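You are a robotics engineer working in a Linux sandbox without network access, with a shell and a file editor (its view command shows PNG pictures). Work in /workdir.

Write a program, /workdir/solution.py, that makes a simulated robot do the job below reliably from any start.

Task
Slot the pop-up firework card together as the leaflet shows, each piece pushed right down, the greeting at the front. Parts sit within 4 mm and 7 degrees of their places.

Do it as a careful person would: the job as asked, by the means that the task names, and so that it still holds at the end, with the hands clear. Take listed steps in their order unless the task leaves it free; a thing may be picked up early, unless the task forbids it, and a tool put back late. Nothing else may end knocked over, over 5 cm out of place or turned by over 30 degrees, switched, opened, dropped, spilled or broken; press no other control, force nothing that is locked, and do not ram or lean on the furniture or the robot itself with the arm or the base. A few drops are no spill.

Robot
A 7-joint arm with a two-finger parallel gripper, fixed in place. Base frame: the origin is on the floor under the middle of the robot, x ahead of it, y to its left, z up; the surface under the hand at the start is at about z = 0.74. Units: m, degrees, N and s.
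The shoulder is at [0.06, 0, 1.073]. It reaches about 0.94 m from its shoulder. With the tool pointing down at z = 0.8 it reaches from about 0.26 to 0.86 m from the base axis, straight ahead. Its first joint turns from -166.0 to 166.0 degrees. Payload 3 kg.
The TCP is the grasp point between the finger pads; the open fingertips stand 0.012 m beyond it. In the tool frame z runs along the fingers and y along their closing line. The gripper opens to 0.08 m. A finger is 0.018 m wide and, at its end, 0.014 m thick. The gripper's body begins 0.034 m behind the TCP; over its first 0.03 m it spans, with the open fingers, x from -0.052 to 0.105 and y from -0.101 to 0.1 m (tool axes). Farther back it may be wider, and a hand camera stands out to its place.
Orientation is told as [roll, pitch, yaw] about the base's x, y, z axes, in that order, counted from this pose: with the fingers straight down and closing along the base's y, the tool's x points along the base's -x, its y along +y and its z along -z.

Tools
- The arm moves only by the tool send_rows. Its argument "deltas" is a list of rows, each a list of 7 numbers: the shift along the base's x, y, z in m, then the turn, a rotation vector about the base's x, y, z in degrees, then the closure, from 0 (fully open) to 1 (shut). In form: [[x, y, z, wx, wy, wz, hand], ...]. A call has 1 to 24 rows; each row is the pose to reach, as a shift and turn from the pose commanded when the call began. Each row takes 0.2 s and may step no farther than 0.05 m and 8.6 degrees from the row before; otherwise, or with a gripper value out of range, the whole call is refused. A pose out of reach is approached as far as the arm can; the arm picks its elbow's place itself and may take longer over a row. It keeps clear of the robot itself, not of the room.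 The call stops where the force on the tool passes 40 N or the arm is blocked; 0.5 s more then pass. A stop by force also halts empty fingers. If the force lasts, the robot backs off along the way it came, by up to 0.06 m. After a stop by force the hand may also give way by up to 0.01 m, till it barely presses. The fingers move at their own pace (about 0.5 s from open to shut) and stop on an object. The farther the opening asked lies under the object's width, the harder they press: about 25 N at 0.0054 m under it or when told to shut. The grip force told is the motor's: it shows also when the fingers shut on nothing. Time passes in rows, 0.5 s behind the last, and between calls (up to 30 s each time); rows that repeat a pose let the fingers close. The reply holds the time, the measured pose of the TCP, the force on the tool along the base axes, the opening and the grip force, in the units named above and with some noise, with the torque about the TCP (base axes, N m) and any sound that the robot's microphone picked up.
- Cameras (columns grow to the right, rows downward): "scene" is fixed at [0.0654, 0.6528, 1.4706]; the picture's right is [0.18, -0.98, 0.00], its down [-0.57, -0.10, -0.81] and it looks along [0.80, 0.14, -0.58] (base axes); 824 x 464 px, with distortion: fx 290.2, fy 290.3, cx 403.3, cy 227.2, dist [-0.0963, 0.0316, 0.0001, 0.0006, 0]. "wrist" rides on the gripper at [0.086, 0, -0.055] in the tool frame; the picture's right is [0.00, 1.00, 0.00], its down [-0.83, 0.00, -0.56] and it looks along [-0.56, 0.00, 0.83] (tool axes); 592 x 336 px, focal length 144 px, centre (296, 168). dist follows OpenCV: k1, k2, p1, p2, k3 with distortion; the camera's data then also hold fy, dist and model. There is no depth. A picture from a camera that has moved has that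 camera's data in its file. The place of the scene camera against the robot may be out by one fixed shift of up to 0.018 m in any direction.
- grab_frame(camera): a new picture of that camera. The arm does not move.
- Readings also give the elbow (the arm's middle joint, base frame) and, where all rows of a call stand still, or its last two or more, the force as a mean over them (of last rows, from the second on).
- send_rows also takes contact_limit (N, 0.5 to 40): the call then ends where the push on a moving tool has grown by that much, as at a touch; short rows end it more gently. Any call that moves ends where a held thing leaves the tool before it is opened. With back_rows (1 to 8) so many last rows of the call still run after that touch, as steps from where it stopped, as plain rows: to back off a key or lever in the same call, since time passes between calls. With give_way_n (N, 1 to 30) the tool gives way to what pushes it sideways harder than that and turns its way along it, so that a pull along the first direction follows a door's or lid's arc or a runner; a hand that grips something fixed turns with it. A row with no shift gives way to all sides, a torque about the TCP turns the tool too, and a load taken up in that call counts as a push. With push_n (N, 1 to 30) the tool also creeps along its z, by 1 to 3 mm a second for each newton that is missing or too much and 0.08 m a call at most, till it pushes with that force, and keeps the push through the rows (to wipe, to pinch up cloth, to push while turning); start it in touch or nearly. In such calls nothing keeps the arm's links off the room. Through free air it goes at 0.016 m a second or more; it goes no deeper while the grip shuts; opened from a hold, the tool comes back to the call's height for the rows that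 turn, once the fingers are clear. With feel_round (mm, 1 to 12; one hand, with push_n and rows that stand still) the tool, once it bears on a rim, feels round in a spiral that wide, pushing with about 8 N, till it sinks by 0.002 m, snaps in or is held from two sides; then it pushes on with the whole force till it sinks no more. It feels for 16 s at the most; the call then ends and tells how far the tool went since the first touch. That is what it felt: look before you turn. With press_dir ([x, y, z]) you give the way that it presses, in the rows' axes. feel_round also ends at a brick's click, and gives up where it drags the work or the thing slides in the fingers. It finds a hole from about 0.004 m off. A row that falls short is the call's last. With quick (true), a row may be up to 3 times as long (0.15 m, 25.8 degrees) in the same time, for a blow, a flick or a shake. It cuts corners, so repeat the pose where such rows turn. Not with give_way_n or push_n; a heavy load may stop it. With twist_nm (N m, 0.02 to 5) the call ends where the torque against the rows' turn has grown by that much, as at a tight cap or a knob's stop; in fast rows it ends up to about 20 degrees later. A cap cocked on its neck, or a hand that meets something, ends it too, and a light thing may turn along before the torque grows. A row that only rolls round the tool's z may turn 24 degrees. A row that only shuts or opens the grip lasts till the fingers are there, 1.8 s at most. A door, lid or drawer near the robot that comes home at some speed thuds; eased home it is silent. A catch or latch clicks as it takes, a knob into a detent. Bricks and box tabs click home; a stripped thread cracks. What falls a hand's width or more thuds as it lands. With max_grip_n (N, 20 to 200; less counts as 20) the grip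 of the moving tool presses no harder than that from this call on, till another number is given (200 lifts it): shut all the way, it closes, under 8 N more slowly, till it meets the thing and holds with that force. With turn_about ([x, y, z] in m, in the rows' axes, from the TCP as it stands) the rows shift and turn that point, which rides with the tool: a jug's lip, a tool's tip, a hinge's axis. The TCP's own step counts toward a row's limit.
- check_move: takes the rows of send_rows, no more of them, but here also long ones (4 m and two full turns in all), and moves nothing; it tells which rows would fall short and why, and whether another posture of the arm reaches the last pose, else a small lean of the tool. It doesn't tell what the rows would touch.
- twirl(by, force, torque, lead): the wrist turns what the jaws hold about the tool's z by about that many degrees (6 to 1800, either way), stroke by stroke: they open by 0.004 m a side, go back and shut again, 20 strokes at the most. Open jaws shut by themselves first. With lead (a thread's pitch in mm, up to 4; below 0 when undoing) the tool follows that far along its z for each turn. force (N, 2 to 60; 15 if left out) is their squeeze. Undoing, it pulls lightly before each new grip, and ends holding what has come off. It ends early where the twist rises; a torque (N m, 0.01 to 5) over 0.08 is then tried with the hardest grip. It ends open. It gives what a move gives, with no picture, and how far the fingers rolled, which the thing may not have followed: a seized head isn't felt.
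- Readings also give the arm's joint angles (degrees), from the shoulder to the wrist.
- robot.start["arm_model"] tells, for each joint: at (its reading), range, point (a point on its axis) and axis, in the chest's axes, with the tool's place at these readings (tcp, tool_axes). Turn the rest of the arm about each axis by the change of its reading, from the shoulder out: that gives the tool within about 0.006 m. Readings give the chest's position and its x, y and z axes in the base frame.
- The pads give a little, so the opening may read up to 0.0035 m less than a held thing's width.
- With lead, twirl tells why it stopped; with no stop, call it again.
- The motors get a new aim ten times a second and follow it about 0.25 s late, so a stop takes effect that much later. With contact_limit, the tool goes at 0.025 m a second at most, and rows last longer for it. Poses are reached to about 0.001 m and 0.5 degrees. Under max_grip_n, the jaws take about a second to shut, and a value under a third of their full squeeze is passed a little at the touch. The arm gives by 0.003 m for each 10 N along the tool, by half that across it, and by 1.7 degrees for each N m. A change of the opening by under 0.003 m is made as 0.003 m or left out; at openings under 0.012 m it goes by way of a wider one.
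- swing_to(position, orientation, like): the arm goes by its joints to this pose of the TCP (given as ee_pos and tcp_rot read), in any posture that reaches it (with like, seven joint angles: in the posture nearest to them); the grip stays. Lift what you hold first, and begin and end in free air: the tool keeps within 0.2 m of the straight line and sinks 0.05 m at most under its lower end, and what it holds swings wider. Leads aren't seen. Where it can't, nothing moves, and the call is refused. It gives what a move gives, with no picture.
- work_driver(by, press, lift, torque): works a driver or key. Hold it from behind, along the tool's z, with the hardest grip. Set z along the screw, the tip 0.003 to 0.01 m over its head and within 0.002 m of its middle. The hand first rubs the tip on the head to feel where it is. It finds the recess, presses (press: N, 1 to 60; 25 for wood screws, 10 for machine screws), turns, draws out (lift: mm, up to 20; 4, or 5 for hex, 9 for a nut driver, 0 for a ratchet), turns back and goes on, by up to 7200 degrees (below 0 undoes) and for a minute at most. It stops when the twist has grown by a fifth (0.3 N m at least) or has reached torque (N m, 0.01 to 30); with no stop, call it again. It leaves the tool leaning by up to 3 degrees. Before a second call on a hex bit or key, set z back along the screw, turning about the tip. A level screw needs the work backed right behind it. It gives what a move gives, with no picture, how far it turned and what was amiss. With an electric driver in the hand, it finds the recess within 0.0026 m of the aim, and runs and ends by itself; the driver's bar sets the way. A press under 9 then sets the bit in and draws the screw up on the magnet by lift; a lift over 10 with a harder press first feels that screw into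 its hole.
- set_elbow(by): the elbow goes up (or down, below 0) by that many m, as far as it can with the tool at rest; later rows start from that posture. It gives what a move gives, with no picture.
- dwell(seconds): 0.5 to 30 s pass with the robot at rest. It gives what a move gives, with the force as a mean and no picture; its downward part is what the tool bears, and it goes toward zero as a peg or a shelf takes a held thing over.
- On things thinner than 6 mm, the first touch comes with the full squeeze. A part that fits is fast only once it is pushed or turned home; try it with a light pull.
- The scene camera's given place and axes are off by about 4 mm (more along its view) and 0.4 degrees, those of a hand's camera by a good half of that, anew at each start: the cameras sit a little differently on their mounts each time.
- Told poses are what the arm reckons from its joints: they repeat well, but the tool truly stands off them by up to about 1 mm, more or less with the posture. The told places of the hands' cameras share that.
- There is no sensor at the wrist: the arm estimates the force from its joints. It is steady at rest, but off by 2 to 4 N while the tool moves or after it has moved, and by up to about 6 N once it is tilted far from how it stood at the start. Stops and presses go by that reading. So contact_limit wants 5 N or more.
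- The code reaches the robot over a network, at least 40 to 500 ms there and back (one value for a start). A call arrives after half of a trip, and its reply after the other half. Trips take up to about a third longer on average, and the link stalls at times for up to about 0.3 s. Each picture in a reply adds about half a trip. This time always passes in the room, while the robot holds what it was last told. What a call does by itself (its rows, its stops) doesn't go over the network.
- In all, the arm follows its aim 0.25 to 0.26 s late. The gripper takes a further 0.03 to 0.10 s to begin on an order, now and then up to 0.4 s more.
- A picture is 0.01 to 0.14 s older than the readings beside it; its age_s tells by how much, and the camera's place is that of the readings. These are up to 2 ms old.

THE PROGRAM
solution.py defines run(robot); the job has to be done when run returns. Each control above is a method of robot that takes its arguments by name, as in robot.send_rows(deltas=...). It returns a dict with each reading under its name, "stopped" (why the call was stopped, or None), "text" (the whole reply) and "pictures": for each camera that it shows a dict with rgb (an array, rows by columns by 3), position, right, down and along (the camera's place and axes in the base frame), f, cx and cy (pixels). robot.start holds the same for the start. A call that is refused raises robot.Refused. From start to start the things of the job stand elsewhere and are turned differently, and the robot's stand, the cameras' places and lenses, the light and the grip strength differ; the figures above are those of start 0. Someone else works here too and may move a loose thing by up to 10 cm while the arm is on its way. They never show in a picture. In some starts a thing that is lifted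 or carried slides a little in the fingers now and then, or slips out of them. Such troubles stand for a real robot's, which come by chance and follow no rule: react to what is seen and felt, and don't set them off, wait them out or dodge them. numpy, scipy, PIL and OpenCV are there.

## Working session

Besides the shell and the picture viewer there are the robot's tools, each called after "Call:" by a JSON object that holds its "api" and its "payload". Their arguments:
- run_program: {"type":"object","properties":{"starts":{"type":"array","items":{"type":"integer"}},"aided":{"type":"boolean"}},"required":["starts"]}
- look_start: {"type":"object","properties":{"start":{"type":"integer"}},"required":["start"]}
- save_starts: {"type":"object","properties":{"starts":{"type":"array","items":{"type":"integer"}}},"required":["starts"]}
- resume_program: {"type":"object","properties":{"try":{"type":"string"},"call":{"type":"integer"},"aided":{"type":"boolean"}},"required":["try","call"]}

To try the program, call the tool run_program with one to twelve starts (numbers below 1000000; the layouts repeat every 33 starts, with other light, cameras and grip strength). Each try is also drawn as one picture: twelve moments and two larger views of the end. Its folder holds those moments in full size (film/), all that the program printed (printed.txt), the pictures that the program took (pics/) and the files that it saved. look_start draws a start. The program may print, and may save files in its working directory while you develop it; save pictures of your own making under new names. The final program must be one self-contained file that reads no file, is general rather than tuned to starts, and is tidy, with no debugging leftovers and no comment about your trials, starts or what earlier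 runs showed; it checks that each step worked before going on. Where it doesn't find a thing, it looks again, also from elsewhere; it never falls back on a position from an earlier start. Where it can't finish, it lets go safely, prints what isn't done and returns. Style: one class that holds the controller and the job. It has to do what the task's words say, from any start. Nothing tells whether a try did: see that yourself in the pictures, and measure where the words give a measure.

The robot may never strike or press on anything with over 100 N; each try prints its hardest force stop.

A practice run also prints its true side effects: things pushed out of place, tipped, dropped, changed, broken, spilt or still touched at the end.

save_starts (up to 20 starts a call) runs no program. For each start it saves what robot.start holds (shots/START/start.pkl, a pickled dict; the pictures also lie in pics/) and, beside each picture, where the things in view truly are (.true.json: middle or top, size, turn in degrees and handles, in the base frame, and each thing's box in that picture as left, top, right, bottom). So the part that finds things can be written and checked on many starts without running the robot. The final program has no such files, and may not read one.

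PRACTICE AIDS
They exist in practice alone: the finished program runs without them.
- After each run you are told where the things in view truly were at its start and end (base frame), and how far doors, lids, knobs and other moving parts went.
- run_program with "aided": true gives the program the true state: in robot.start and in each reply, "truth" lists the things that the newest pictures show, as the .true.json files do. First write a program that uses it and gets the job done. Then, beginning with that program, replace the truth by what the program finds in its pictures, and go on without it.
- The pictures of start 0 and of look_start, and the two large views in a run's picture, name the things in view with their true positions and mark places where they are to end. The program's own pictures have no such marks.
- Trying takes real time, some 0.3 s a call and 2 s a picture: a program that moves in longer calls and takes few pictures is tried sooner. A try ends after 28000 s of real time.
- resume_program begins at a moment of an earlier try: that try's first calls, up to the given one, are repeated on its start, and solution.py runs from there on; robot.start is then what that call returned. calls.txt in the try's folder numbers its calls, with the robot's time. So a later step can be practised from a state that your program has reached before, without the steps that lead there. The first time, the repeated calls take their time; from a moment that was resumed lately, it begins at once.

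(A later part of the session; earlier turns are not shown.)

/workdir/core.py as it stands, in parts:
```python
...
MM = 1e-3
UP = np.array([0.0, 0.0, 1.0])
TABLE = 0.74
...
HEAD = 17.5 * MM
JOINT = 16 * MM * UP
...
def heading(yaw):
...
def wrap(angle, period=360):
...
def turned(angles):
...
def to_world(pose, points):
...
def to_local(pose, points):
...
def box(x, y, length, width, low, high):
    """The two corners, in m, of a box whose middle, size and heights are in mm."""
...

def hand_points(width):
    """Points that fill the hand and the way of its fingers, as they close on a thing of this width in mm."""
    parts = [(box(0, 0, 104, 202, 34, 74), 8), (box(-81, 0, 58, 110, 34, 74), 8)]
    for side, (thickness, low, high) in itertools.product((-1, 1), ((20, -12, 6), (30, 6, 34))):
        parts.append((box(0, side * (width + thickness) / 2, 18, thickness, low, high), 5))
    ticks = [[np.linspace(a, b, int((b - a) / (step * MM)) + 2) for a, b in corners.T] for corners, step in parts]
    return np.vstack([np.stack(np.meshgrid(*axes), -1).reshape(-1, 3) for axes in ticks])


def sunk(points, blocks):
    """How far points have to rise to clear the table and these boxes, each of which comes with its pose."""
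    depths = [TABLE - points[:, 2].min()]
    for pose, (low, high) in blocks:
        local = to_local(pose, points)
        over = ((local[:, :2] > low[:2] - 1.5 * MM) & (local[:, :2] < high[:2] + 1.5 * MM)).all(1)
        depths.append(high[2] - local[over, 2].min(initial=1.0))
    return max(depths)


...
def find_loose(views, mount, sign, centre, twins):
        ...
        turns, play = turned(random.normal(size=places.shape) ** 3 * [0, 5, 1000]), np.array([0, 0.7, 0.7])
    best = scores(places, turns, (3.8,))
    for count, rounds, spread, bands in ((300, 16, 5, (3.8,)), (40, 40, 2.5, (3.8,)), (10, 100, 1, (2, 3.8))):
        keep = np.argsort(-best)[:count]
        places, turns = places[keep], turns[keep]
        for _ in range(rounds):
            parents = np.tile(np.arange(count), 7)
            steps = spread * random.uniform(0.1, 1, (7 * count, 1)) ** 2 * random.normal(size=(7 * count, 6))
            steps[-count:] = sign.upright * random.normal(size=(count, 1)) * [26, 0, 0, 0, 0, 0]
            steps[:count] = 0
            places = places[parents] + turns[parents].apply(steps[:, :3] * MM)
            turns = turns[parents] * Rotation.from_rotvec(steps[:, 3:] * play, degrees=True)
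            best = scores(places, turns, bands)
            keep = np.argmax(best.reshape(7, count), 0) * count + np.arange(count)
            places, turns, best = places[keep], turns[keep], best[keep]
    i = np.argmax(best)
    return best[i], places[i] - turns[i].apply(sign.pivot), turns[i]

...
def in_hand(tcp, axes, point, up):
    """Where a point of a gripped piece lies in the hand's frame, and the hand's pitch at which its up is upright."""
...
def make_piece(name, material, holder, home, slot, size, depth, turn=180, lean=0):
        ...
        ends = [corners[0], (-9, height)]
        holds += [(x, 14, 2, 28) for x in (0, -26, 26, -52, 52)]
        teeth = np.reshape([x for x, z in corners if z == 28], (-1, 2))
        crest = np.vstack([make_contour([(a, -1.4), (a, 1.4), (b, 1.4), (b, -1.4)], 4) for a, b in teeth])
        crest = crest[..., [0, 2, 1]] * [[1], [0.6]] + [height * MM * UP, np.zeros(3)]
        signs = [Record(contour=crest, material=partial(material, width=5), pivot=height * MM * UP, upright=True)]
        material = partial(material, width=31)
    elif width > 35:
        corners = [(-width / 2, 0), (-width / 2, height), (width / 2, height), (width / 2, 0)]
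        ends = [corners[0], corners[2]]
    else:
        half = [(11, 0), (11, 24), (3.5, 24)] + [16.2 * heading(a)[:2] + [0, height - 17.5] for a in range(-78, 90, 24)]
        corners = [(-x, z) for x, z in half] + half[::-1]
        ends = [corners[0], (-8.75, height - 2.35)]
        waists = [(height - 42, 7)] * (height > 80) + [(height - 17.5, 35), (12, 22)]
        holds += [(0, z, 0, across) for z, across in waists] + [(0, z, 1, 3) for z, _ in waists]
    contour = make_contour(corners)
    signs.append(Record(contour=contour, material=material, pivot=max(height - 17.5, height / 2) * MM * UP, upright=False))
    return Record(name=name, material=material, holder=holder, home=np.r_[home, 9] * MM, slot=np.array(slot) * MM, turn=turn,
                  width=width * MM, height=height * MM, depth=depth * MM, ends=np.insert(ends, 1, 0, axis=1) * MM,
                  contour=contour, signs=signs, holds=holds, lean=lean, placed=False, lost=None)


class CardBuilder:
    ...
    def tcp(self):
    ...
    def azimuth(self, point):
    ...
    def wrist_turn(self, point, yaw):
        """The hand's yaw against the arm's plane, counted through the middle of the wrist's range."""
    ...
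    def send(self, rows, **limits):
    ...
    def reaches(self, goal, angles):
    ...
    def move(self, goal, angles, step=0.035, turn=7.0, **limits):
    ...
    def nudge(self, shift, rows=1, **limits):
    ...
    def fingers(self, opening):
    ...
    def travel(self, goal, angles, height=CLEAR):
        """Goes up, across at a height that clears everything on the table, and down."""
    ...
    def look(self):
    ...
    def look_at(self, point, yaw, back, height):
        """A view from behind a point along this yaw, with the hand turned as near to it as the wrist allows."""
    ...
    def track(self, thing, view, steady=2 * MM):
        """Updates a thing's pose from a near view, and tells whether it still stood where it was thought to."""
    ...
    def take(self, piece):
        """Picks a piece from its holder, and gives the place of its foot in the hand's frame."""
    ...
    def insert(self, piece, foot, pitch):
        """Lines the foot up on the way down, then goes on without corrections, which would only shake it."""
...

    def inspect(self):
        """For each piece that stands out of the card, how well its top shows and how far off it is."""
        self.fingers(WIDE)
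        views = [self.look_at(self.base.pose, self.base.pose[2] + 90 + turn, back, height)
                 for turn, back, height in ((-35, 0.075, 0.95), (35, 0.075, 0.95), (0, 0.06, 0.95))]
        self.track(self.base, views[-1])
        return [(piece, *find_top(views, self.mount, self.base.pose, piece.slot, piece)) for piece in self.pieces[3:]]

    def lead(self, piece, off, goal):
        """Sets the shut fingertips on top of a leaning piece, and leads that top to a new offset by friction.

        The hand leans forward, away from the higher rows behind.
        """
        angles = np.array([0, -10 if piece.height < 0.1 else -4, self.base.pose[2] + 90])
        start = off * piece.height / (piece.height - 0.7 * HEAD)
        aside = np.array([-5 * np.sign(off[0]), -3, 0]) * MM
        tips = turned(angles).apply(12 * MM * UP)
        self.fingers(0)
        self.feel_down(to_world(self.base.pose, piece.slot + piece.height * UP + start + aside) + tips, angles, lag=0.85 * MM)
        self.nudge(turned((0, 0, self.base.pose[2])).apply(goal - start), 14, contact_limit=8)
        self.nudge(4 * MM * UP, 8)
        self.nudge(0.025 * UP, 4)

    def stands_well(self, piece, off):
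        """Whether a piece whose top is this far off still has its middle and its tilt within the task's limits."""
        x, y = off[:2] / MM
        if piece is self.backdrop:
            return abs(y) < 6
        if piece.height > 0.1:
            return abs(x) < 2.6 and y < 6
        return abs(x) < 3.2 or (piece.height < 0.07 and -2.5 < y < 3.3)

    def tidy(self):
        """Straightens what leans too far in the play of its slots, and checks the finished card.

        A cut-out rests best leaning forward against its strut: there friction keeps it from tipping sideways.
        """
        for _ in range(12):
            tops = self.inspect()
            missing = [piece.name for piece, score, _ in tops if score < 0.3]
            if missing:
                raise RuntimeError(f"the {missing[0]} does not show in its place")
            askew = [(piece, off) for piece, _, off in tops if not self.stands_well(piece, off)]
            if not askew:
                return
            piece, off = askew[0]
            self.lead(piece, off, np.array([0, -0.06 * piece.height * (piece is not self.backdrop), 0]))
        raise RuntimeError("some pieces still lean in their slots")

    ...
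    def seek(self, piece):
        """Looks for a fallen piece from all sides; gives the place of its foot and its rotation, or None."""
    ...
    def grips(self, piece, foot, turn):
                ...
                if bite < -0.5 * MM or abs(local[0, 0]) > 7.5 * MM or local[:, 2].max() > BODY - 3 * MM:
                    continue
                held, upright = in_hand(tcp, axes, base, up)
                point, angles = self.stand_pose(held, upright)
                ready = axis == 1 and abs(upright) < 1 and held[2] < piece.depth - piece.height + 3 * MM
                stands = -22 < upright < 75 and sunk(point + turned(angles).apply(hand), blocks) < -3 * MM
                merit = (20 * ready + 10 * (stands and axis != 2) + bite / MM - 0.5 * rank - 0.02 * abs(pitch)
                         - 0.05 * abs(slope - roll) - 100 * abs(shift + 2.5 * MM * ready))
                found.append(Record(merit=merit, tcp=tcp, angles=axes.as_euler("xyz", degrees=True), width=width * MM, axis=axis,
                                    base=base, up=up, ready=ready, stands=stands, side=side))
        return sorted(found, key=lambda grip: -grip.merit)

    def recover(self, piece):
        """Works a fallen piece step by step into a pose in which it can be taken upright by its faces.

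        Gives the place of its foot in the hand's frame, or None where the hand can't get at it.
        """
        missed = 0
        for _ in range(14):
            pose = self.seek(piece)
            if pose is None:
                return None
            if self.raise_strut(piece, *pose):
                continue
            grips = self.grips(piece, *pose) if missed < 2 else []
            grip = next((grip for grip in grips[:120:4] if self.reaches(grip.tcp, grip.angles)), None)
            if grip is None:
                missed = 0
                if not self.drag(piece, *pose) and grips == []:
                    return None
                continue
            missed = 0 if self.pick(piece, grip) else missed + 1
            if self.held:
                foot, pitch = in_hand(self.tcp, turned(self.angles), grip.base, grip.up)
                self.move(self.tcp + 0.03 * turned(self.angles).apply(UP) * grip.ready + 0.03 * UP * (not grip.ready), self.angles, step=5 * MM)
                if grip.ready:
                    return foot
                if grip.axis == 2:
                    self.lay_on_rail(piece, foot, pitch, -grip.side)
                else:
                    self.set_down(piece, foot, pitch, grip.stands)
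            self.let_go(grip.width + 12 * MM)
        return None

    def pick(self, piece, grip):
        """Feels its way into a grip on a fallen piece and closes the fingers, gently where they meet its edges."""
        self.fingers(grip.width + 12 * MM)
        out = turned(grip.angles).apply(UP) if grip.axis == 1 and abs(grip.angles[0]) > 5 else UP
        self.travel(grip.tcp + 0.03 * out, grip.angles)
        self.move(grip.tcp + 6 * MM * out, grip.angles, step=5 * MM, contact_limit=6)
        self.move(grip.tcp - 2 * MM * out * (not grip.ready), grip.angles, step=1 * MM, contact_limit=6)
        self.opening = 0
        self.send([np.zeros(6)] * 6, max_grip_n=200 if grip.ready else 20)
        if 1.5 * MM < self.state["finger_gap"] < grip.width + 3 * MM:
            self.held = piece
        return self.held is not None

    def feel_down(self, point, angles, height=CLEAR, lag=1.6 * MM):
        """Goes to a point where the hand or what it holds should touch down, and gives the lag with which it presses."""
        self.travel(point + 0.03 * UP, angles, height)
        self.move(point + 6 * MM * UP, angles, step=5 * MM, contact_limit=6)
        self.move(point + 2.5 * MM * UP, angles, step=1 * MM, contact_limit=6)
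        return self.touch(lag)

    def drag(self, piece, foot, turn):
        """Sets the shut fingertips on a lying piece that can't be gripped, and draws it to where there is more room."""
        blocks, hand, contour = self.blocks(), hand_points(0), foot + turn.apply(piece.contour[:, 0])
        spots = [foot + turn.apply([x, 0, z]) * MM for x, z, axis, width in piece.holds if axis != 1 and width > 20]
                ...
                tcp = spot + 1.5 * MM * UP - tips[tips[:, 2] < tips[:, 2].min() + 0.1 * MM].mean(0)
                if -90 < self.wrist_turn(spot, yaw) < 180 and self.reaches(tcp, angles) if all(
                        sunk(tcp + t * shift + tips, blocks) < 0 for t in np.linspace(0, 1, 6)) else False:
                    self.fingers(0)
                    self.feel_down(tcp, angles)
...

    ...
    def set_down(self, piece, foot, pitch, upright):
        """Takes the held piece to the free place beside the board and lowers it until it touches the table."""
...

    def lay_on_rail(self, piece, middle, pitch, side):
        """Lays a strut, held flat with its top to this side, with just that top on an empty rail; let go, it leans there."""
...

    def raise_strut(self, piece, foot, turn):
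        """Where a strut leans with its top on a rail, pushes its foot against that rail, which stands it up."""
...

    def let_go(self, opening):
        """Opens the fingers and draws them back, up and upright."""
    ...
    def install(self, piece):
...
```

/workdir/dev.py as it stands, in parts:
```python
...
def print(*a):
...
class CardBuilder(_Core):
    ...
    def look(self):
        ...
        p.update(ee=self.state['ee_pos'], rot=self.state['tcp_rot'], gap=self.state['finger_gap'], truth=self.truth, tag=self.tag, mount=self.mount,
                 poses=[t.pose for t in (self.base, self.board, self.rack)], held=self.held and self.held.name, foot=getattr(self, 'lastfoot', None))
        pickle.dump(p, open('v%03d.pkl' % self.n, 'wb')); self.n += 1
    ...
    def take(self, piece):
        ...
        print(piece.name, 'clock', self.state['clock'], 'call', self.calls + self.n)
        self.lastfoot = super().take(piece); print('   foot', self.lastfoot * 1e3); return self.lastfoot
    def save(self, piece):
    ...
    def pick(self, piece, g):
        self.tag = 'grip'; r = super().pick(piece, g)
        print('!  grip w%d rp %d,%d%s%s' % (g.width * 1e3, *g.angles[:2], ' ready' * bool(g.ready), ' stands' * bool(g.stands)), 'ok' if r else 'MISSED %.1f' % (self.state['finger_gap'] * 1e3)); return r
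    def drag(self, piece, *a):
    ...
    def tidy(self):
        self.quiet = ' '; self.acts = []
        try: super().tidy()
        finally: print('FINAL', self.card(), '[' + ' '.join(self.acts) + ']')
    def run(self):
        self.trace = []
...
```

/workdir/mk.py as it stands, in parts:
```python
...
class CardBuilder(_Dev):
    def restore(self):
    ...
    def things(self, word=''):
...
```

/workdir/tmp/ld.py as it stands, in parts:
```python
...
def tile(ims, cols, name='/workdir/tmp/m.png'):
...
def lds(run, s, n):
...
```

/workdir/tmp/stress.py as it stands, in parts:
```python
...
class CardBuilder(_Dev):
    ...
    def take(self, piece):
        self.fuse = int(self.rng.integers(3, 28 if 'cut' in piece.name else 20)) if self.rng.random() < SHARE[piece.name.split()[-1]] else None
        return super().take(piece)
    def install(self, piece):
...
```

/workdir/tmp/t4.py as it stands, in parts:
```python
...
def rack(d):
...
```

```bash
cd /workdir && python3 - <<'EOF'
s = open('core.py').read()
def rep(a, b):
    global s
    assert s.count(a) == 1, (s.count(a), a)
    s = s.replace(a, b)
def between(a, b, new):
    global s
    i = s.index(a); j = s.index(b, i)
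    s = s[:i] + new + s[j:]

between("def hand_points(width):", "def sunk(", '''def hand_points(width, slack=6):
    """Points that fill the hand and the way of its fingers, as they close by slack on a thing of this width, in mm."""
    parts = [(box(0, 0, 104, 202, 34, 74), 8), (box(-81, 0, 58, 110, 34, 74), 8)]
    for side, (thickness, low, high) in itertools.product((-1, 1), ((14 + slack, -12, 6), (24 + slack, 6, 34))):
        parts.append((box(0, side * (width + thickness) / 2, 18, thickness, low, high), 5))
    ticks = [[np.linspace(a, b, int((b - a) / (step * MM)) + 2) for a, b in corners.T] for corners, step in parts]
    return np.vstack([np.stack(np.meshgrid(*axes), -1).reshape(-1, 3) for axes in ticks])


''')
rep('''            steps[-count:] = sign.upright * random.normal(size=(count, 1)) * [26, 0, 0, 0, 0, 0]
''', '''            steps[-count:] = random.normal(size=(count, 1)) * [26, 0, 0, 0, 0, 0] if sign.upright else [0, 0, 0, 0, 90, 0]
''')
rep('''        corners = [(-width / 2, 0), (-width / 2, height), (width / 2, height), (width / 2, 0)]
''', '''        notches = [(x + side * 2.2, z) for x in (40, 0, -40) for side, z in ((1, 0), (1, 16), (-1, 16), (-1, 0))]
        corners = [(-width / 2, 0), (-width / 2, height), (width / 2, height), (width / 2, 0), *notches]
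''')
rep("pivot=max(height - 17.5, height / 2) * MM * UP", "pivot=(height / 2 if width > 35 else height - 17.5) * MM * UP")

between("    def lead(self, piece, off, goal):", "    def stands_well(", '''    def lead(self, piece, off):
        """Sets the shut fingertips on top of a piece in the card, and leads that top by friction to where it should rest.

        The hand leans forward, away from the higher rows behind. Tells whether the piece sits right down.
        """
        angles = np.array([0, -10 if piece.height < 0.1 else -4, self.base.pose[2] + 90])
        start = off * piece.height / (piece.height - 0.7 * HEAD)
        goal = [0, -0.02 * piece.lean * piece.height, 0]
        top = to_world(self.base.pose, piece.slot + piece.height * UP + start + np.array([-5 * np.sign(off[0]), -3, 0]) * MM)
        point = top + turned(angles).apply(12 * MM * UP)
        self.fingers(0)
        down = self.feel_down(point, angles, lag=0.85 * MM) > 0 and self.tcp[2] < point[2] + 2.5 * MM
        self.nudge(turned((0, 0, self.base.pose[2])).apply(goal - start), 14, contact_limit=8)
        self.nudge(4 * MM * UP, 8)
        self.nudge(0.025 * UP, 4)
        return down

''')
rep('''            piece, off = askew[0]
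            self.lead(piece, off, np.array([0, -0.06 * piece.height * (piece is not self.backdrop), 0]))
''', '''            self.lead(*askew[0])
''')
rep("        for _ in range(12):\n            tops = self.inspect()", "        for _ in range(20):\n            tops = self.inspect()")

rep('''                found.append(Record(merit=merit, tcp=tcp, angles=axes.as_euler("xyz", degrees=True), width=width * MM, axis=axis,
                                    base=base, up=up, ready=ready, stands=stands, side=side))
        return sorted(found, key=lambda grip: -grip.merit)
''', '''                found.append(Record(merit=merit, path=[tcp], angles=axes.as_euler("xyz", degrees=True), opening=(width + 12) * MM,
                                    axis=axis, base=base, up=up, ready=ready, stands=stands, side=side))
        return found

    def scoops(self, piece, foot, turn):
        """The ways to raise a lying piece about its foot, with the lower finger of the rolled hand under its top edge."""
        def along(angle):
            return np.cos(np.radians(angle)) * heading(way) + np.sin(np.radians(angle)) * UP

        across, _, up = turn.as_matrix().T
        if abs(across[2]) > 0.25 or up[2] > 0.7:
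            return []
        way, first = np.degrees([np.arctan2(up[1], up[0]), np.arcsin(max(up[2], -1))])
        opening = np.clip(piece.height, 0.03, 0.07)
        blocks, hand, found = self.blocks(), hand_points(opening / MM, 0), []
        offsets = np.arange(-42, 43, 6) * MM if piece is self.backdrop else [0]
        for x, roll, side in itertools.product(offsets, range(20, 50, 5), (1, -1)):
            angles, hinge = np.array([-side * roll, 0, way - 90 * side]), foot + x * across
            out, shut = along(90 - roll), along(180 - roll)
            last = 90 - roll - np.degrees(np.arcsin(opening / 2 / piece.height))
            arc = [(first, 4 * MM)] + [(angle, -3 * MM) for angle in np.linspace(first, last, 16)]
            path = [hinge + (piece.height + gap) * along(angle) + opening / 2 * shut + 6 * MM * out for angle, gap in arc]
            path.append(hinge + (piece.height - min(piece.depth, 3 * MM)) * out)
            points = turned(angles).apply(hand)
            if last > first and -95 < self.wrist_turn(hinge, angles[2]) < 185 and all(
                    sunk(tcp + points, blocks) < -1 * MM for tcp in path[:2] + path[5::4]):
                merit = 18 + 0.1 * roll - 30 * abs(x) - 20 * x * across @ heading(angles[2] + 180)
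                found.append(Record(merit=merit, path=path, angles=angles, opening=opening, axis=1, base=foot, up=out, ready=True))
        return found

    def landed(self, piece, foot, turn):
        """Where a piece has fallen into a free slot of its kind, presses it home there and tells so."""
        joint, head = (to_local(self.base.pose, foot + turn.apply(z)) - z for z in (JOINT, (piece.height - 0.7 * HEAD) * UP))
        square = abs(turn.apply([0, 1, 0]) @ heading(self.base.pose[2] + piece.turn + 90)) > 0.98 and turn.apply(UP)[2] > 0.98
        for other in self.struts if piece in self.struts else [piece]:
            if square and not other.placed and np.abs(joint - other.slot).max() < 4.5 * MM:
                piece.slot, other.slot = other.slot, piece.slot
                piece.placed = self.lead(piece, (head - piece.slot) * [1, 1, 0])
                piece.lost = None if piece.placed else piece.lost
                return piece.placed
        return False
''')
between("        missed = 0\n        for _ in range(14):", "    def feel_down(", '''        missed = 0
        for _ in range(14):
            pose = self.seek(piece)
            if pose is None or self.landed(piece, *pose):
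                return None
            grips = sorted(self.grips(piece, *pose) + self.scoops(piece, *pose), key=lambda grip: -grip.merit)
            grip = next((grip for grip in grips[missed:120:4] if self.reaches(grip.path[0], grip.angles)), None)
            if grip is None or missed > 1:
                missed = 0
                if not self.drag(piece, *pose) and grip is None:
                    return None
                continue
            missed = 0 if self.pick(piece, grip) else missed + 1
            if self.held:
                foot, pitch = in_hand(self.tcp, turned(self.angles), grip.base, grip.up)
                self.move(self.tcp + 0.03 * (turned(self.angles).apply(UP) if grip.ready else UP), self.angles, step=5 * MM)
                if grip.ready:
                    return foot
                if grip.axis == 2:
                    self.lay_on_wall(piece, foot, pitch, grip.side)
                else:
                    self.set_down(piece, foot, pitch, grip.stands)
            self.let_go(grip.opening)
        return None

    def pick(self, piece, grip):
        """Feels its way into a grip on a fallen piece and closes the fingers, gently where they meet its edges."""
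        start, out = grip.path[0], turned(grip.angles).apply(UP) if grip.axis == 1 and abs(grip.angles[0]) > 5 else UP
        self.fingers(grip.opening)
        self.travel(start + 0.03 * out, grip.angles)
        self.move(start + 6 * MM * out, grip.angles, step=5 * MM, contact_limit=6)
        self.move(start - 2 * MM * out * (not grip.ready), grip.angles, step=1 * MM, contact_limit=6)
        if len(grip.path) > 1:
            self.send([(*(point - self.tcp), 0, 0, 0) for point in grip.path[1:]], contact_limit=10)
        self.opening = 0
        self.send([np.zeros(6)] * 7, max_grip_n=20)
        if grip.ready:
            self.send([np.zeros(6)] * 2, max_grip_n=200)
        if 1.5 * MM < self.state["finger_gap"] < (6 * MM if grip.axis == 1 else grip.opening - 9 * MM):
            self.held = piece
        return self.held is not None

''')
between("    def lay_on_rail(", "    def let_go(", '''    def lay_on_wall(self, piece, middle, pitch, side):
        """Lays a strut, held flat with its foot to this side, on the base's front wall, with its top jutting out."""
        angles = np.array([0, pitch, self.base.pose[2] + 90 - 90 * side])
        point = to_world(self.base.pose, np.array([0, -58.5, 51.5]) * MM) - turned(angles).apply(middle)
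        self.travel(point + 0.08 * UP, angles)
        self.track(self.base, self.look())
        piece.lost = to_world(self.base.pose, np.array([0, -58.5, 51.5]) * MM)
        self.nudge(self.feel_down(piece.lost - turned(angles).apply(middle), angles) * UP)

''')
rep('''                if -90 < self.wrist_turn(spot, yaw) < 180 and self.reaches(tcp, angles) if all(
                        sunk(tcp + t * shift + tips, blocks) < 0 for t in np.linspace(0, 1, 6)) else False:
''', '''                free = all(sunk(tcp + t * shift + tips, blocks) < 0 for t in np.linspace(0, 1, 6))
                if free and -90 < self.wrist_turn(spot, yaw) < 180 and self.reaches(tcp, angles):
''')
open('core.py', 'w').write(s)
d = open('dev.py').read()
d = d.replace('''    def lead(self, piece, off, goal):
        self.tag = 'lead'; self.acts.append('l%d' % (self.pieces.index(piece) - 3)); print(' lead', piece.name, off * 1e3); super().lead(piece, off, goal)
''', '''    acts = []
    def lead(self, piece, off):
        self.tag = 'lead'; self.acts.append('l%d' % (self.pieces.index(piece) - 3)); r = super().lead(piece, off); print('! landed' if piece.lost is not None else ' lead', piece.name, (off * 1e3).round(1), r); return r
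''')
a = d.index("    def raise_strut"); b = d.index("    def inspect")
d = d[:a] + d[b:]
d = d.replace('''print('!  grip w%d rp %d,%d%s%s' % (g.width * 1e3, *g.angles[:2], ' ready' * bool(g.ready), ' stands' * bool(g.stands))''', '''print('!  %s w%d rp %d,%d%s%s' % ('grip' if len(g.path) == 1 else 'scoop', g.opening * 1e3 - 12, *g.angles[:2], ' ready' * bool(g.ready), ' stands' * bool(getattr(g, 'stands', 0)))''')
d = d.replace("self.lastfoot = super().take(piece); print('   foot', self.lastfoot * 1e3); return self.lastfoot", "return super().take(piece)").replace("foot=getattr(self, 'lastfoot', None)", "foot=self.foot")
open('dev.py', 'w').write(d)
EOF
cat > tmp/e14.py <<'EOF'
    def build(self):
        self.restore()
        self.rack.pose = np.array([0.719, 0.212, -67.0])
        self.backdrop.lost = np.array([0.74, 0.25, 0.9]); self.install(self.backdrop); print('! placed', self.backdrop.placed); self.inspect()
EOF
python3 mk.py 045_start24 12 tmp/e14.py; sed -n 483,490p runs/045_start24/calls.txt; python3 - <<'EOF'
import sys; sys.path.insert(0,'tmp')
from ld import *
tile([lds(45,24,n)[0]['rgb'] for n in (71,72,73,74)],2)
EOF
```

```text
state call 457
483 625.7 s send_rows
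484 627.2 s send_rows
485 632.4 s send_rows
486 633.3 s send_rows
487 633.5 s grab_frame
488 636.6 s send_rows
489 636.8 s grab_frame
490 640.0 s send_rows
```

View /workdir/tmp/m.png

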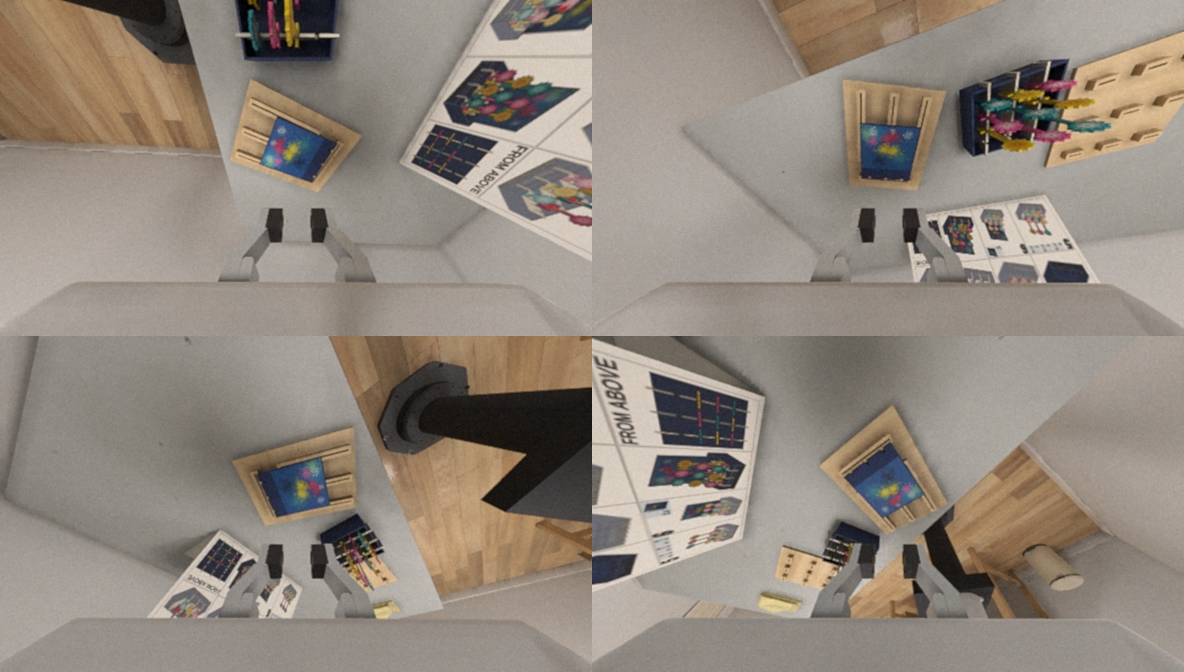

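```bash
cd /workdir && sed -i 's/held flat with its foot to this side, on the base/held flat with its top to this side, on the base/; s/front wall, with its top jutting out/front wall, with that top jutting out/; s/self.base.pose\[2\] + 90 - 90 \* side\])/self.base.pose[2] + 90 + 90 * side])/' core.py && python3 mk.py 045_start24 12 tmp/e14.py
```

```text
state call 457
```

Call:
{"api": "resume_program", "payload": {"try": "045_start24", "call": 485, "aided": true}}

```text
start 24: the program ran to its end; ended at 1261 s after 317 calls; force stops 0; side effects: none; picture: runs/046_start24/film.png
truly, at the start (base frame, m): pop-up card base middle [0.566, 0.355, 0.765], turned 12.0 degrees; slotted card strut middle [0.737, 0.277, 0.763], turned 23.0 degrees; slotted card strut middle [0.761, 0.222, 0.763], turned 23.0 degrees; slotted card strut middle [0.784, 0.166, 0.763], turned 23.0 degrees; short firework cut-out middle [0.38, 0.519, 0.781], turned -42.0 degrees; short firework cut-out middle [0.429, 0.475, 0.781], turned -42.0 degrees; short firework cut-out middle [0.331, 0.563, 0.781], turned -42.0 degrees; medium firework cut-out middle [0.479, 0.531, 0.794], turned -42.0 degrees; medium firework cut-out middle [0.381, 0.619, 0.794], turned -42.0 degrees; medium firework cut-out middle [0.43, 0.575, 0.794], turned -42.0 degrees; tall firework cut-out middle [0.433, 0.677, 0.807], turned -42.0 degrees; tall firework cut-out middle [0.531, 0.588, 0.807], turned -42.0 degrees; tall firework cut-out middle [0.482, 0.632, 0.807], turned -42.0 degrees; night sky backdrop middle [0.874, 0.269, 0.818], turned -67.0 degrees; cut-out board middle [0.43, 0.575, 0.751], turned -42.0 degrees
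truly, at the end (base frame, m): pop-up card base middle [0.546, 0.364, 0.765], turned -42.0 degrees; slotted card strut middle [0.516, 0.391, 0.776], turned 48.0 degrees; slotted card strut middle [0.546, 0.364, 0.776], turned 48.0 degrees; slotted card strut middle [0.576, 0.337, 0.776], turned 48.0 degrees; short firework cut-out middle [0.49, 0.362, 0.798], turned -42.0 degrees; short firework cut-out middle [0.52, 0.335, 0.798], turned -42.0 degrees; short firework cut-out middle [0.549, 0.308, 0.798], turned -42.0 degrees; medium firework cut-out middle [0.505, 0.38, 0.811], turned -42.0 degrees; medium firework cut-out middle [0.535, 0.352, 0.811], turned -42.0 degrees; medium firework cut-out middle [0.567, 0.327, 0.811], turned -42.0 degrees; tall firework cut-out middle [0.522, 0.398, 0.824], turned -42.0 degrees; tall firework cut-out middle [0.552, 0.37, 0.824], turned -42.0 degrees; tall firework cut-out middle [0.582, 0.344, 0.824], turned -42.0 degrees; night sky backdrop middle [0.793, 0.243, 0.764], turned -69.0 degrees; strut board middle [0.719, 0.212, 0.751], turned -67.0 degrees; cut-out board middle [0.429, 0.575, 0.751], turned -42.0 degrees
FINAL -40,1/0 0,2/0 41,2/0 | +0,+2/0 +1,+2/0 +0,+1/0 -1,-1/5 +0,-2/5 +1,+1/0 -0,-2/5 +1,-3/5 +0,-2/5
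```

```bash
cd /workdir && cut -c1-170 runs/046_start24/log.txt | head -50
```

```text
   loose 0.5177361369132996 [0.791 0.243 0.765]
! seek v3 c10 0.52 [234.  14.  24.] yaw -24 roll 0 tilt 89 err [-2.  1.  0.] 90
!  scoop w58 rp -35,0 ready MISSED 0.0
   loose 0.5555256009101868 [0.797 0.244 0.764]
! seek v7 c37 0.56 [238.  19.  24.] yaw -25 roll 0 tilt 89 err [-1.  1.  0.] 90
!  scoop w58 rp -35,0 ready MISSED 0.0
   loose 0.549439549446106 [0.802 0.248 0.765]
! seek v11 c63 0.55 [240.  25.  24.] yaw -24 roll 0 tilt 90 err [-1.  1.  0.] 90
!  drag False [0. 0. 0.]
   loose 0.5568805932998657 [0.802 0.248 0.765]
! seek v15 c79 0.56 [240.  25.  24.] yaw -24 roll 0 tilt 90 err [-1.  1.  0.] 90
!  scoop w58 rp -25,0 ready MISSED 0.0
   loose 0.5503880977630615 [0.808 0.248 0.765]
! seek v19 c107 0.55 [243.  30.  24.] yaw -25 roll 0 tilt 90 err [-1.  0.  0.] 90
!  scoop w58 rp -30,0 ready MISSED 0.0
   loose 0.5004397630691528 [0.814 0.252 0.764]
! seek v23 c133 0.50 [245.  37.  24.] yaw -25 roll 0 tilt 89 err [-1.  0.  0.] 90
!  drag False [0. 0. 0.]
   loose 0.5056890845298767 [0.814 0.252 0.765]
! seek v27 c144 0.51 [245.  36.  24.] yaw -25 roll 0 tilt 90 err [-1.  0.  0.] 90
!  scoop w58 rp -25,0 ready MISSED 0.0
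   loose 0.4900403916835785 [0.82  0.252 0.765]
! seek v31 c172 0.49 [248.  41.  24.] yaw -26 roll 0 tilt 90 err [-0. -0.  0.] 90
!  scoop w58 rp -30,0 ready MISSED 0.0
   loose 0.48067498207092285 [0.833 0.261 0.765]
! seek v35 c197 0.48 [253.  56.  24.] yaw -24 roll 0 tilt 89 err [-1.  0.  0.] 90
!  drag False [0. 0. 0.]
   loose 0.4803890287876129 [0.833 0.261 0.765]
! seek v39 c208 0.48 [253.  56.  24.] yaw -24 roll 0 tilt 89 err [-1.  0.  0.] 90
!  scoop w58 rp -30,0 ready MISSED 0.0
   loose 0.4742831587791443 [0.839 0.262 0.765]
! seek v43 c232 0.47 [256.  61.  24.] yaw -25 roll 0 tilt 90 err [-1.  0.  0.] 90
!  scoop w58 rp -30,0 ready MISSED 0.0
   loose 0.46949005126953125 [0.843 0.267 0.765]
! seek v47 c259 0.47 [258.  67.  24.] yaw -24 roll 0 tilt 90 err [-1. -1.  0.] 90
!  drag False [0. 0. 0.]
   loose 0.4656110107898712 [0.843 0.267 0.765]
! seek v51 c271 0.47 [258.  67.  24.] yaw -24 roll 0 tilt 90 err [-1. -1.  0.] 90
!  scoop w58 rp -30,0 ready MISSED 0.0
   loose 0.4597846567630768 [0.85  0.267 0.765]
! seek v55 c294 0.46 [261.  72.  24.] yaw -25 roll 0 tilt 90 err [-0. -1.  0.] 90
!  scoop w58 rp -30,0 ready MISSED 0.0
! placed False
  track v058 base True 0.81 [ 0.17 -0.41  0.07] (array([-1.4, -1. ]), -0.3)
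HEADS 0.46(-0.3,+3.3) 0.49(+1.4,+3.1) 0.46(+1.0,+1.8) 0.72(-0.4,-5.4) 0.58(-0.8,-5.4) 0.63(+0.5,+0.5) 0.74(-0.6,-8.6) 0.89(+0.1,-8.5) 0.78(+0.5,-9.3) -0.00(-0.3,-8.4)
FINAL -40,1/0 0,2/0 41,2/0 | +0,+2/0 +1,+2/0 +0,+1/0 -1,-1/5 +0,-2/5 +1,+1/0 -0,-2/5 +1,-3/5 +0,-2/5 
cpu 71.120431889
```

```bash
cd /workdir && cat > tmp/e15.py <<'EOF'
    def show(self, word):
        self.look(); t = self.things('backdrop')
        print('!', word, (to_local(self.rack.pose, self.tcp) * 1e3).round(1), self.angles.round(1), self.state['wrist_force'], *[((to_local(self.rack.pose, x['centre']) * 1e3).round(), x['tilt']) for x in t])
    def build(self):
        self.restore()
        self.rack.pose = np.array([0.719, 0.212, -67.0])
        piece = self.backdrop; piece.lost = np.array([0.73, 0.215, 0.9])
        foot, turn = self.seek(piece)
        print('! foot', to_local(self.rack.pose, foot) * 1e3, 'top', to_local(self.rack.pose, foot + turn.apply(0.138 * UP)) * 1e3)
        grips = sorted(self.scoops(piece, foot, turn), key=lambda g: -g.merit); grip = grips[0]
        start, out = grip.path[0], turned(grip.angles).apply(UP)
        self.fingers(grip.opening)
        self.travel(start + 0.03 * out, grip.angles)
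        self.move(start + 6 * MM * out, grip.angles, step=5 * MM, contact_limit=6)
        self.move(start, grip.angles, step=1 * MM, contact_limit=6)
        print('! aim', (to_local(self.rack.pose, start) * 1e3).round(1), grip.angles)
        self.show('start')
        for i in (1, 2, 3, 4, 6, 9, 12):
            self.move(grip.path[i], grip.angles, step=3 * MM); self.show(i)
EOF
python3 mk.py 045_start24 12 tmp/e15.py
```

```text
state call 457
```

Call:
{"api": "resume_program", "payload": {"try": "045_start24", "call": 485, "aided": true}}

```text
start 24: the program ran to its end; ended at 688 s after 35 calls; force stops 0; side effects: none; picture: runs/047_start24/film.png
truly, at the start (base frame, m): pop-up card base middle [0.566, 0.355, 0.765], turned 12.0 degrees; slotted card strut middle [0.737, 0.277, 0.763], turned 23.0 degrees; slotted card strut middle [0.761, 0.222, 0.763], turned 23.0 degrees; slotted card strut middle [0.784, 0.166, 0.763], turned 23.0 degrees; short firework cut-out middle [0.38, 0.519, 0.781], turned -42.0 degrees; short firework cut-out middle [0.429, 0.475, 0.781], turned -42.0 degrees; short firework cut-out middle [0.331, 0.563, 0.781], turned -42.0 degrees; medium firework cut-out middle [0.479, 0.531, 0.794], turned -42.0 degrees; medium firework cut-out middle [0.381, 0.619, 0.794], turned -42.0 degrees; medium firework cut-out middle [0.43, 0.575, 0.794], turned -42.0 degrees; tall firework cut-out middle [0.433, 0.677, 0.807], turned -42.0 degrees; tall firework cut-out middle [0.531, 0.588, 0.807], turned -42.0 degrees; tall firework cut-out middle [0.482, 0.632, 0.807], turned -42.0 degrees; night sky backdrop middle [0.874, 0.269, 0.818], turned -67.0 degrees; cut-out board middle [0.43, 0.575, 0.751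], turned -42.0 degrees
truly, at the end (base frame, m): pop-up card base middle [0.546, 0.364, 0.765], turned -42.0 degrees; slotted card strut middle [0.516, 0.391, 0.776], turned 48.0 degrees; slotted card strut middle [0.546, 0.364, 0.776], turned 48.0 degrees; slotted card strut middle [0.576, 0.337, 0.776], turned 48.0 degrees; short firework cut-out middle [0.49, 0.362, 0.798], turned -42.0 degrees; short firework cut-out middle [0.52, 0.335, 0.798], turned -42.0 degrees; short firework cut-out middle [0.549, 0.308, 0.798], turned -42.0 degrees; medium firework cut-out middle [0.505, 0.38, 0.811], turned -42.0 degrees; medium firework cut-out middle [0.535, 0.352, 0.811], turned -42.0 degrees; medium firework cut-out middle [0.567, 0.327, 0.811], turned -42.0 degrees; tall firework cut-out middle [0.522, 0.398, 0.824], turned -42.0 degrees; tall firework cut-out middle [0.552, 0.37, 0.824], turned -42.0 degrees; tall firework cut-out middle [0.582, 0.344, 0.824], turned -42.0 degrees; night sky backdrop middle [0.734, 0.221, 0.764], turned -67.0 degrees; strut board middle [0.719, 0.212, 0.751], turned -67.0 degrees
```

```bash
cd /workdir && grep -E '^!|STOP|Trace' runs/047_start24/log.txt | cut -c1-170; python3 - <<'EOF'
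import sys; sys.path.insert(0,'tmp')
from ld import *
tile([cv2.resize(lds(47,24,n)[0]['rgb'][100:300,130:460],None,fx=1.8,fy=1.8) for n in (4,5,6,7)],2)
EOF
```

```text
! seek v3 c10 0.50 [235.  15.  24.] yaw -24 roll 0 tilt 90 err [-1.  1.  0.] 90
! foot [-0.481 80.469 24.5  ] top [  1.51  -57.516  24.5  ]
! aim [ 19.2 -38.3  51.6] [ 40.      0.    -66.554]
! start [ 19.1 -38.5  51.2] [ 39.8   0.  -66.9] [-1.3, -0.2, -1.7] (array([ 2., 12., 24.]), 90)
! 1 [ 19.  -31.5  52.2] [ 40.2  -0.4 -66.4] [-0.3, 1.5, -0.8] (array([ 1., 18., 24.]), 90)
! 2 [ 19.3 -31.5  56.8] [ 40.3   0.3 -66.5] [-0.5, 1.0, -2.0] (array([ 1., 18., 26.]), 88)
! 3 [ 18.9 -30.8  63. ] [ 39.9   0.  -66.9] [-0.6, 0.3, -2.6] (array([-0., 20., 29.]), 86)
! 4 [ 19.3 -30.   68.4] [ 39.8   0.  -66.4] [-1.2, 1.8, -2.2] (array([-0., 20., 32.]), 84)
! 6 [ 19.3 -28.8  78.4] [ 39.8   0.  -66.5] [-0.6, 0.9, -2.6] (array([-1., 21., 37.]), 79)
! 9 [ 18.6 -23.4  95.7] [ 40.6   0.  -66.5] [-0.3, -0.8, -1.6] (array([-2., 24., 46.]), 71)
! 12 [ 19.2 -18.1 109.7] [ 39.8   0.  -66.4] [-0.1, 0.3, -1.6] (array([-2., 26., 53.]), 65)
```

View /workdir/tmp/m.png

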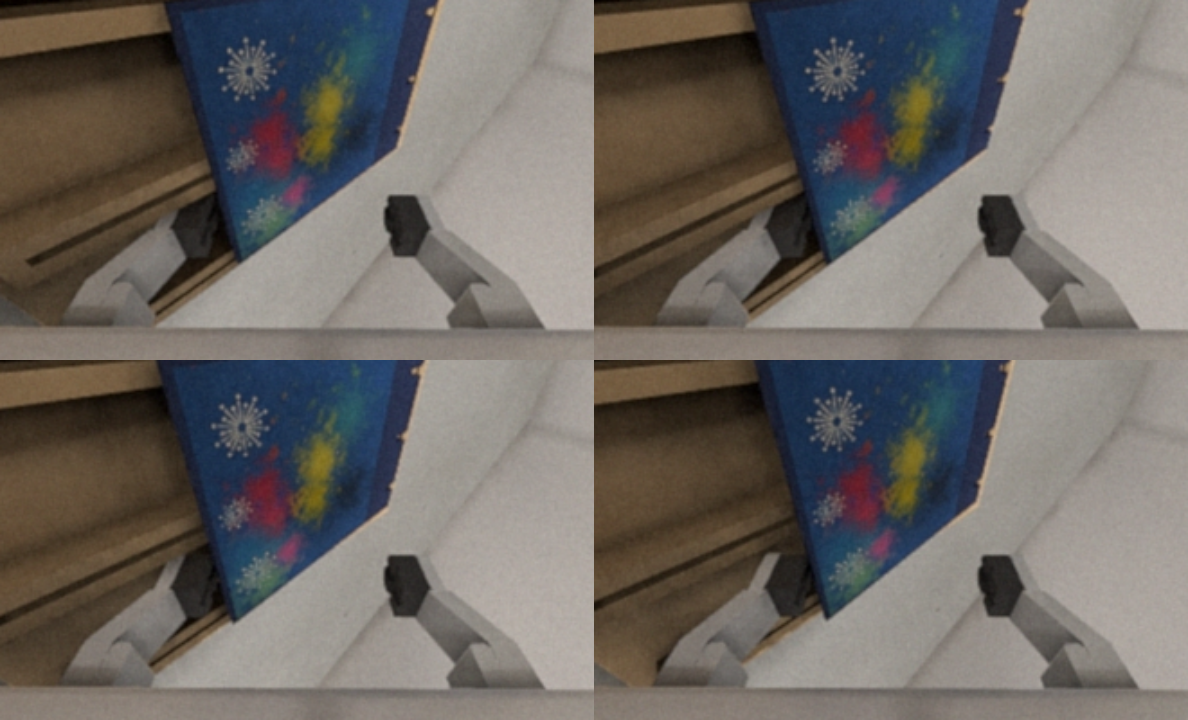

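```bash
cd /workdir && python3 - <<'EOF'
s = open('tmp/e15.py').read()
s = s[:s.index("        for i in (1, 2, 3")] + '''        for a, b in ((1, 6), (6, 12), (12, 17), (17, 18)):
            self.send([(*(point - self.tcp), 0, 0, 0) for point in grip.path[a:b]], contact_limit=10); self.show(b)
        for o in (0.05, 0.03, 0.015, 0):
            self.opening = o; self.send([np.zeros(6)] * 3, max_grip_n=20); self.show(self.state['finger_gap'])
'''
open('tmp/e15.py', 'w').write(s)
EOF
python3 mk.py 045_start24 12 tmp/e15.py
```

```text
state call 457
```

Call:
{"api": "resume_program", "payload": {"try": "045_start24", "call": 485, "aided": true}}

```text
start 24: the program ran to its end; ended at 691 s after 36 calls; force stops 0; side effects: none; picture: runs/048_start24/film.png
truly, at the start (base frame, m): pop-up card base middle [0.566, 0.355, 0.765], turned 12.0 degrees; slotted card strut middle [0.737, 0.277, 0.763], turned 23.0 degrees; slotted card strut middle [0.761, 0.222, 0.763], turned 23.0 degrees; slotted card strut middle [0.784, 0.166, 0.763], turned 23.0 degrees; short firework cut-out middle [0.38, 0.519, 0.781], turned -42.0 degrees; short firework cut-out middle [0.429, 0.475, 0.781], turned -42.0 degrees; short firework cut-out middle [0.331, 0.563, 0.781], turned -42.0 degrees; medium firework cut-out middle [0.479, 0.531, 0.794], turned -42.0 degrees; medium firework cut-out middle [0.381, 0.619, 0.794], turned -42.0 degrees; medium firework cut-out middle [0.43, 0.575, 0.794], turned -42.0 degrees; tall firework cut-out middle [0.433, 0.677, 0.807], turned -42.0 degrees; tall firework cut-out middle [0.531, 0.588, 0.807], turned -42.0 degrees; tall firework cut-out middle [0.482, 0.632, 0.807], turned -42.0 degrees; night sky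 backdrop middle [0.874, 0.269, 0.818], turned -67.0 degrees; cut-out board middle [0.43, 0.575, 0.751], turned -42.0 degrees
truly, at the end (base frame, m): pop-up card base middle [0.546, 0.364, 0.765], turned -42.0 degrees; slotted card strut middle [0.516, 0.391, 0.776], turned 48.0 degrees; slotted card strut middle [0.546, 0.364, 0.776], turned 48.0 degrees; slotted card strut middle [0.576, 0.337, 0.776], turned 48.0 degrees; short firework cut-out middle [0.49, 0.362, 0.798], turned -42.0 degrees; short firework cut-out middle [0.52, 0.335, 0.798], turned -42.0 degrees; short firework cut-out middle [0.549, 0.308, 0.798], turned -42.0 degrees; medium firework cut-out middle [0.505, 0.38, 0.811], turned -42.0 degrees; medium firework cut-out middle [0.535, 0.352, 0.811], turned -42.0 degrees; medium firework cut-out middle [0.567, 0.327, 0.811], turned -42.0 degrees; tall firework cut-out middle [0.522, 0.398, 0.824], turned -42.0 degrees; tall firework cut-out middle [0.552, 0.37, 0.824], turned -42.0 degrees; tall firework cut-out middle [0.582, 0.344, 0.824], turned -42.0 degrees; night sky backdrop middle [0.736, 0.218, 0.764], turned -65.0 degrees; strut board middle [0.719, 0.212, 0.751], turned -67.0 degrees
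```

```bash
cd /workdir && grep -E '^!|STOP|Trace' runs/048_start24/log.txt | cut -c1-170; python3 - <<'EOF'
import sys; sys.path.insert(0,'tmp')
from ld import *
tile([cv2.resize(lds(48,24,n)[0]['rgb'][130:300,170:420],None,fx=1.5,fy=1.5) for n in (6,7,8,9,10,11)],3)
EOF
```

```text
! seek v3 c9 0.50 [235.  15.  24.] yaw -24 roll 0 tilt 90 err [-1.  1.  0.] 90
! foot [-0.625 80.441 24.5  ] top [  1.229 -57.546  24.5  ]
! aim [ 19.  -38.4  51.6] [ 40.      0.    -66.623]
! start [ 18.5 -38.3  51.4] [ 39.7   0.3 -66.6] [-0.9, -0.5, -2.2] (array([ 2., 12., 24.]), 90)
! 6 [ 18.5 -29.4  74. ] [ 39.7   0.3 -66.6] [-1.4, 1.0, -0.4] (array([ 2., 20., 24.]), 90)
! 12 [ 18.5 -20.2 105.5] [ 39.7   0.3 -66.6] [0.8, 0.5, -2.1] (array([ 2., 20., 24.]), 90)
! 17 [ 19.   -6.2 129.7] [ 39.7   0.3 -66.6] [-1.5, 0.3, -0.2] (array([ 2., 20., 24.]), 90)
! 18 [ 19.1  -6.3 127.9] [ 39.7   0.3 -66.6] [-1.2, -0.5, -0.2] (array([ 2., 20., 24.]), 90)
! 0.0496 [ 19.   -6.4 127.8] [ 39.7   0.3 -66.6] [-1.4, -0.6, -0.2] (array([ 2., 20., 24.]), 90)
! 0.03 [ 18.9  -6.4 127.8] [ 39.7   0.3 -66.6] [-1.3, -0.6, -0.1] (array([ 2., 20., 24.]), 90)
! 0.0152 [ 18.8  -6.3 127.8] [ 39.7   0.3 -66.6] [-1.3, -0.7, -0.2] (array([ 2., 20., 24.]), 90)
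! 0.0 [ 18.8  -6.3 127.8] [ 39.7   0.3 -66.6] [-1.4, -0.6, -0.2] (array([ 2., 20., 24.]), 90)
```

View /workdir/tmp/m.png

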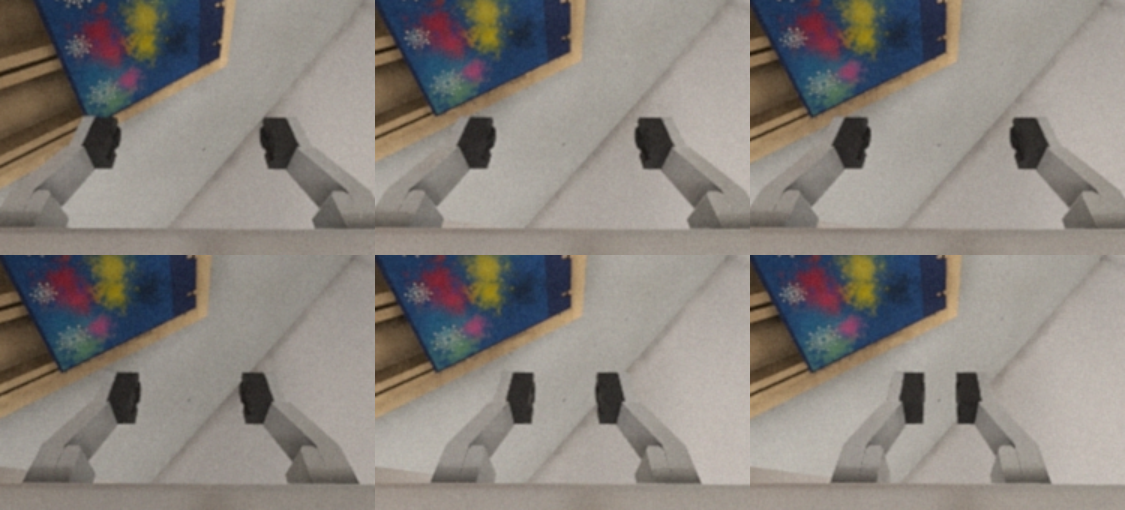

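```bash
cd /workdir && cat > tmp/e15.py <<'EOF'
    def bd(self):
        self.look(); return self.things('backdrop')[0]
    def build(self):
        self.restore()
        self.rack.pose = np.array([0.719, 0.212, -67.0]); h = 0.138
        self.look_at(self.rack.pose, self.azimuth(self.rack.pose), 0.07, 0.99)
        for roll, deep, pace, pause, lim in ((35, 0, 2, 1, 0), (35, 2.5, 5, 0, 1), (35, 2.5, 5, 1, 1), (30, 4, 5, 1, 0), (25, 4, 5, 1, 0), (30, 4, 2, 1, 0), (30, 0, 5, 1, 0), (30, 4, 10, 1, 0)):
            t = self.bd(); way = self.rack.pose[2] - 90 + wrap(t['yaw'] - self.rack.pose[2], 180)
            along = lambda a: np.cos(np.radians(a)) * heading(way) + np.sin(np.radians(a)) * UP
            c = to_local(self.rack.pose, t['centre'])
            hinge = np.r_[t['centre'][:2], TABLE + 24.5 * MM] - h / 2 * heading(way) + (24 * MM - c[0]) * heading(self.rack.pose[2])
            angles = np.array([roll, 0, way + 90]); out, shut = along(90 - roll), along(180 - roll)
            at = lambda a, gap: hinge + (h + gap * MM) * along(a) + 0.035 * shut + 6 * MM * out - deep * MM * UP * np.cos(np.radians(roll)) - deep * MM * np.sin(np.radians(roll)) * heading(way)
            self.fingers(0.07); self.travel(at(0, 6) + 0.03 * out, angles, 0.85)
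            self.move(at(0, 6) + 6 * MM * out, angles, step=5 * MM); self.move(at(0, 6), angles, step=1 * MM, contact_limit=6)
            z = (self.tcp - at(0, 6))[2] * 1e3
            rows = [at(0, -1)]
            if pause: self.move(rows.pop(), angles, step=1 * MM)
            rows += [at(a, -1) for a in np.arange(1, 23) * pace / 2.4 if a < 26]
            self.send([(*(p - self.tcp), 0, 0, 0) for p in rows], **({'contact_limit': 10} if lim else {}))
            print('!', roll, deep, pace, pause, lim, 'z', round(z, 1), 'y', (c * 1e3).round(), 'tilt', self.bd()['tilt'], 'want', round(90 - min(25, 22 * pace / 2.4)))
            self.move(at(3, 0), angles, step=5 * MM); self.move(at(3, 12), angles, step=3 * MM); self.move(at(3, 12) + 0.04 * out, angles)
EOF
python3 mk.py 045_start24 12 tmp/e15.py
```

```text
state call 457
```

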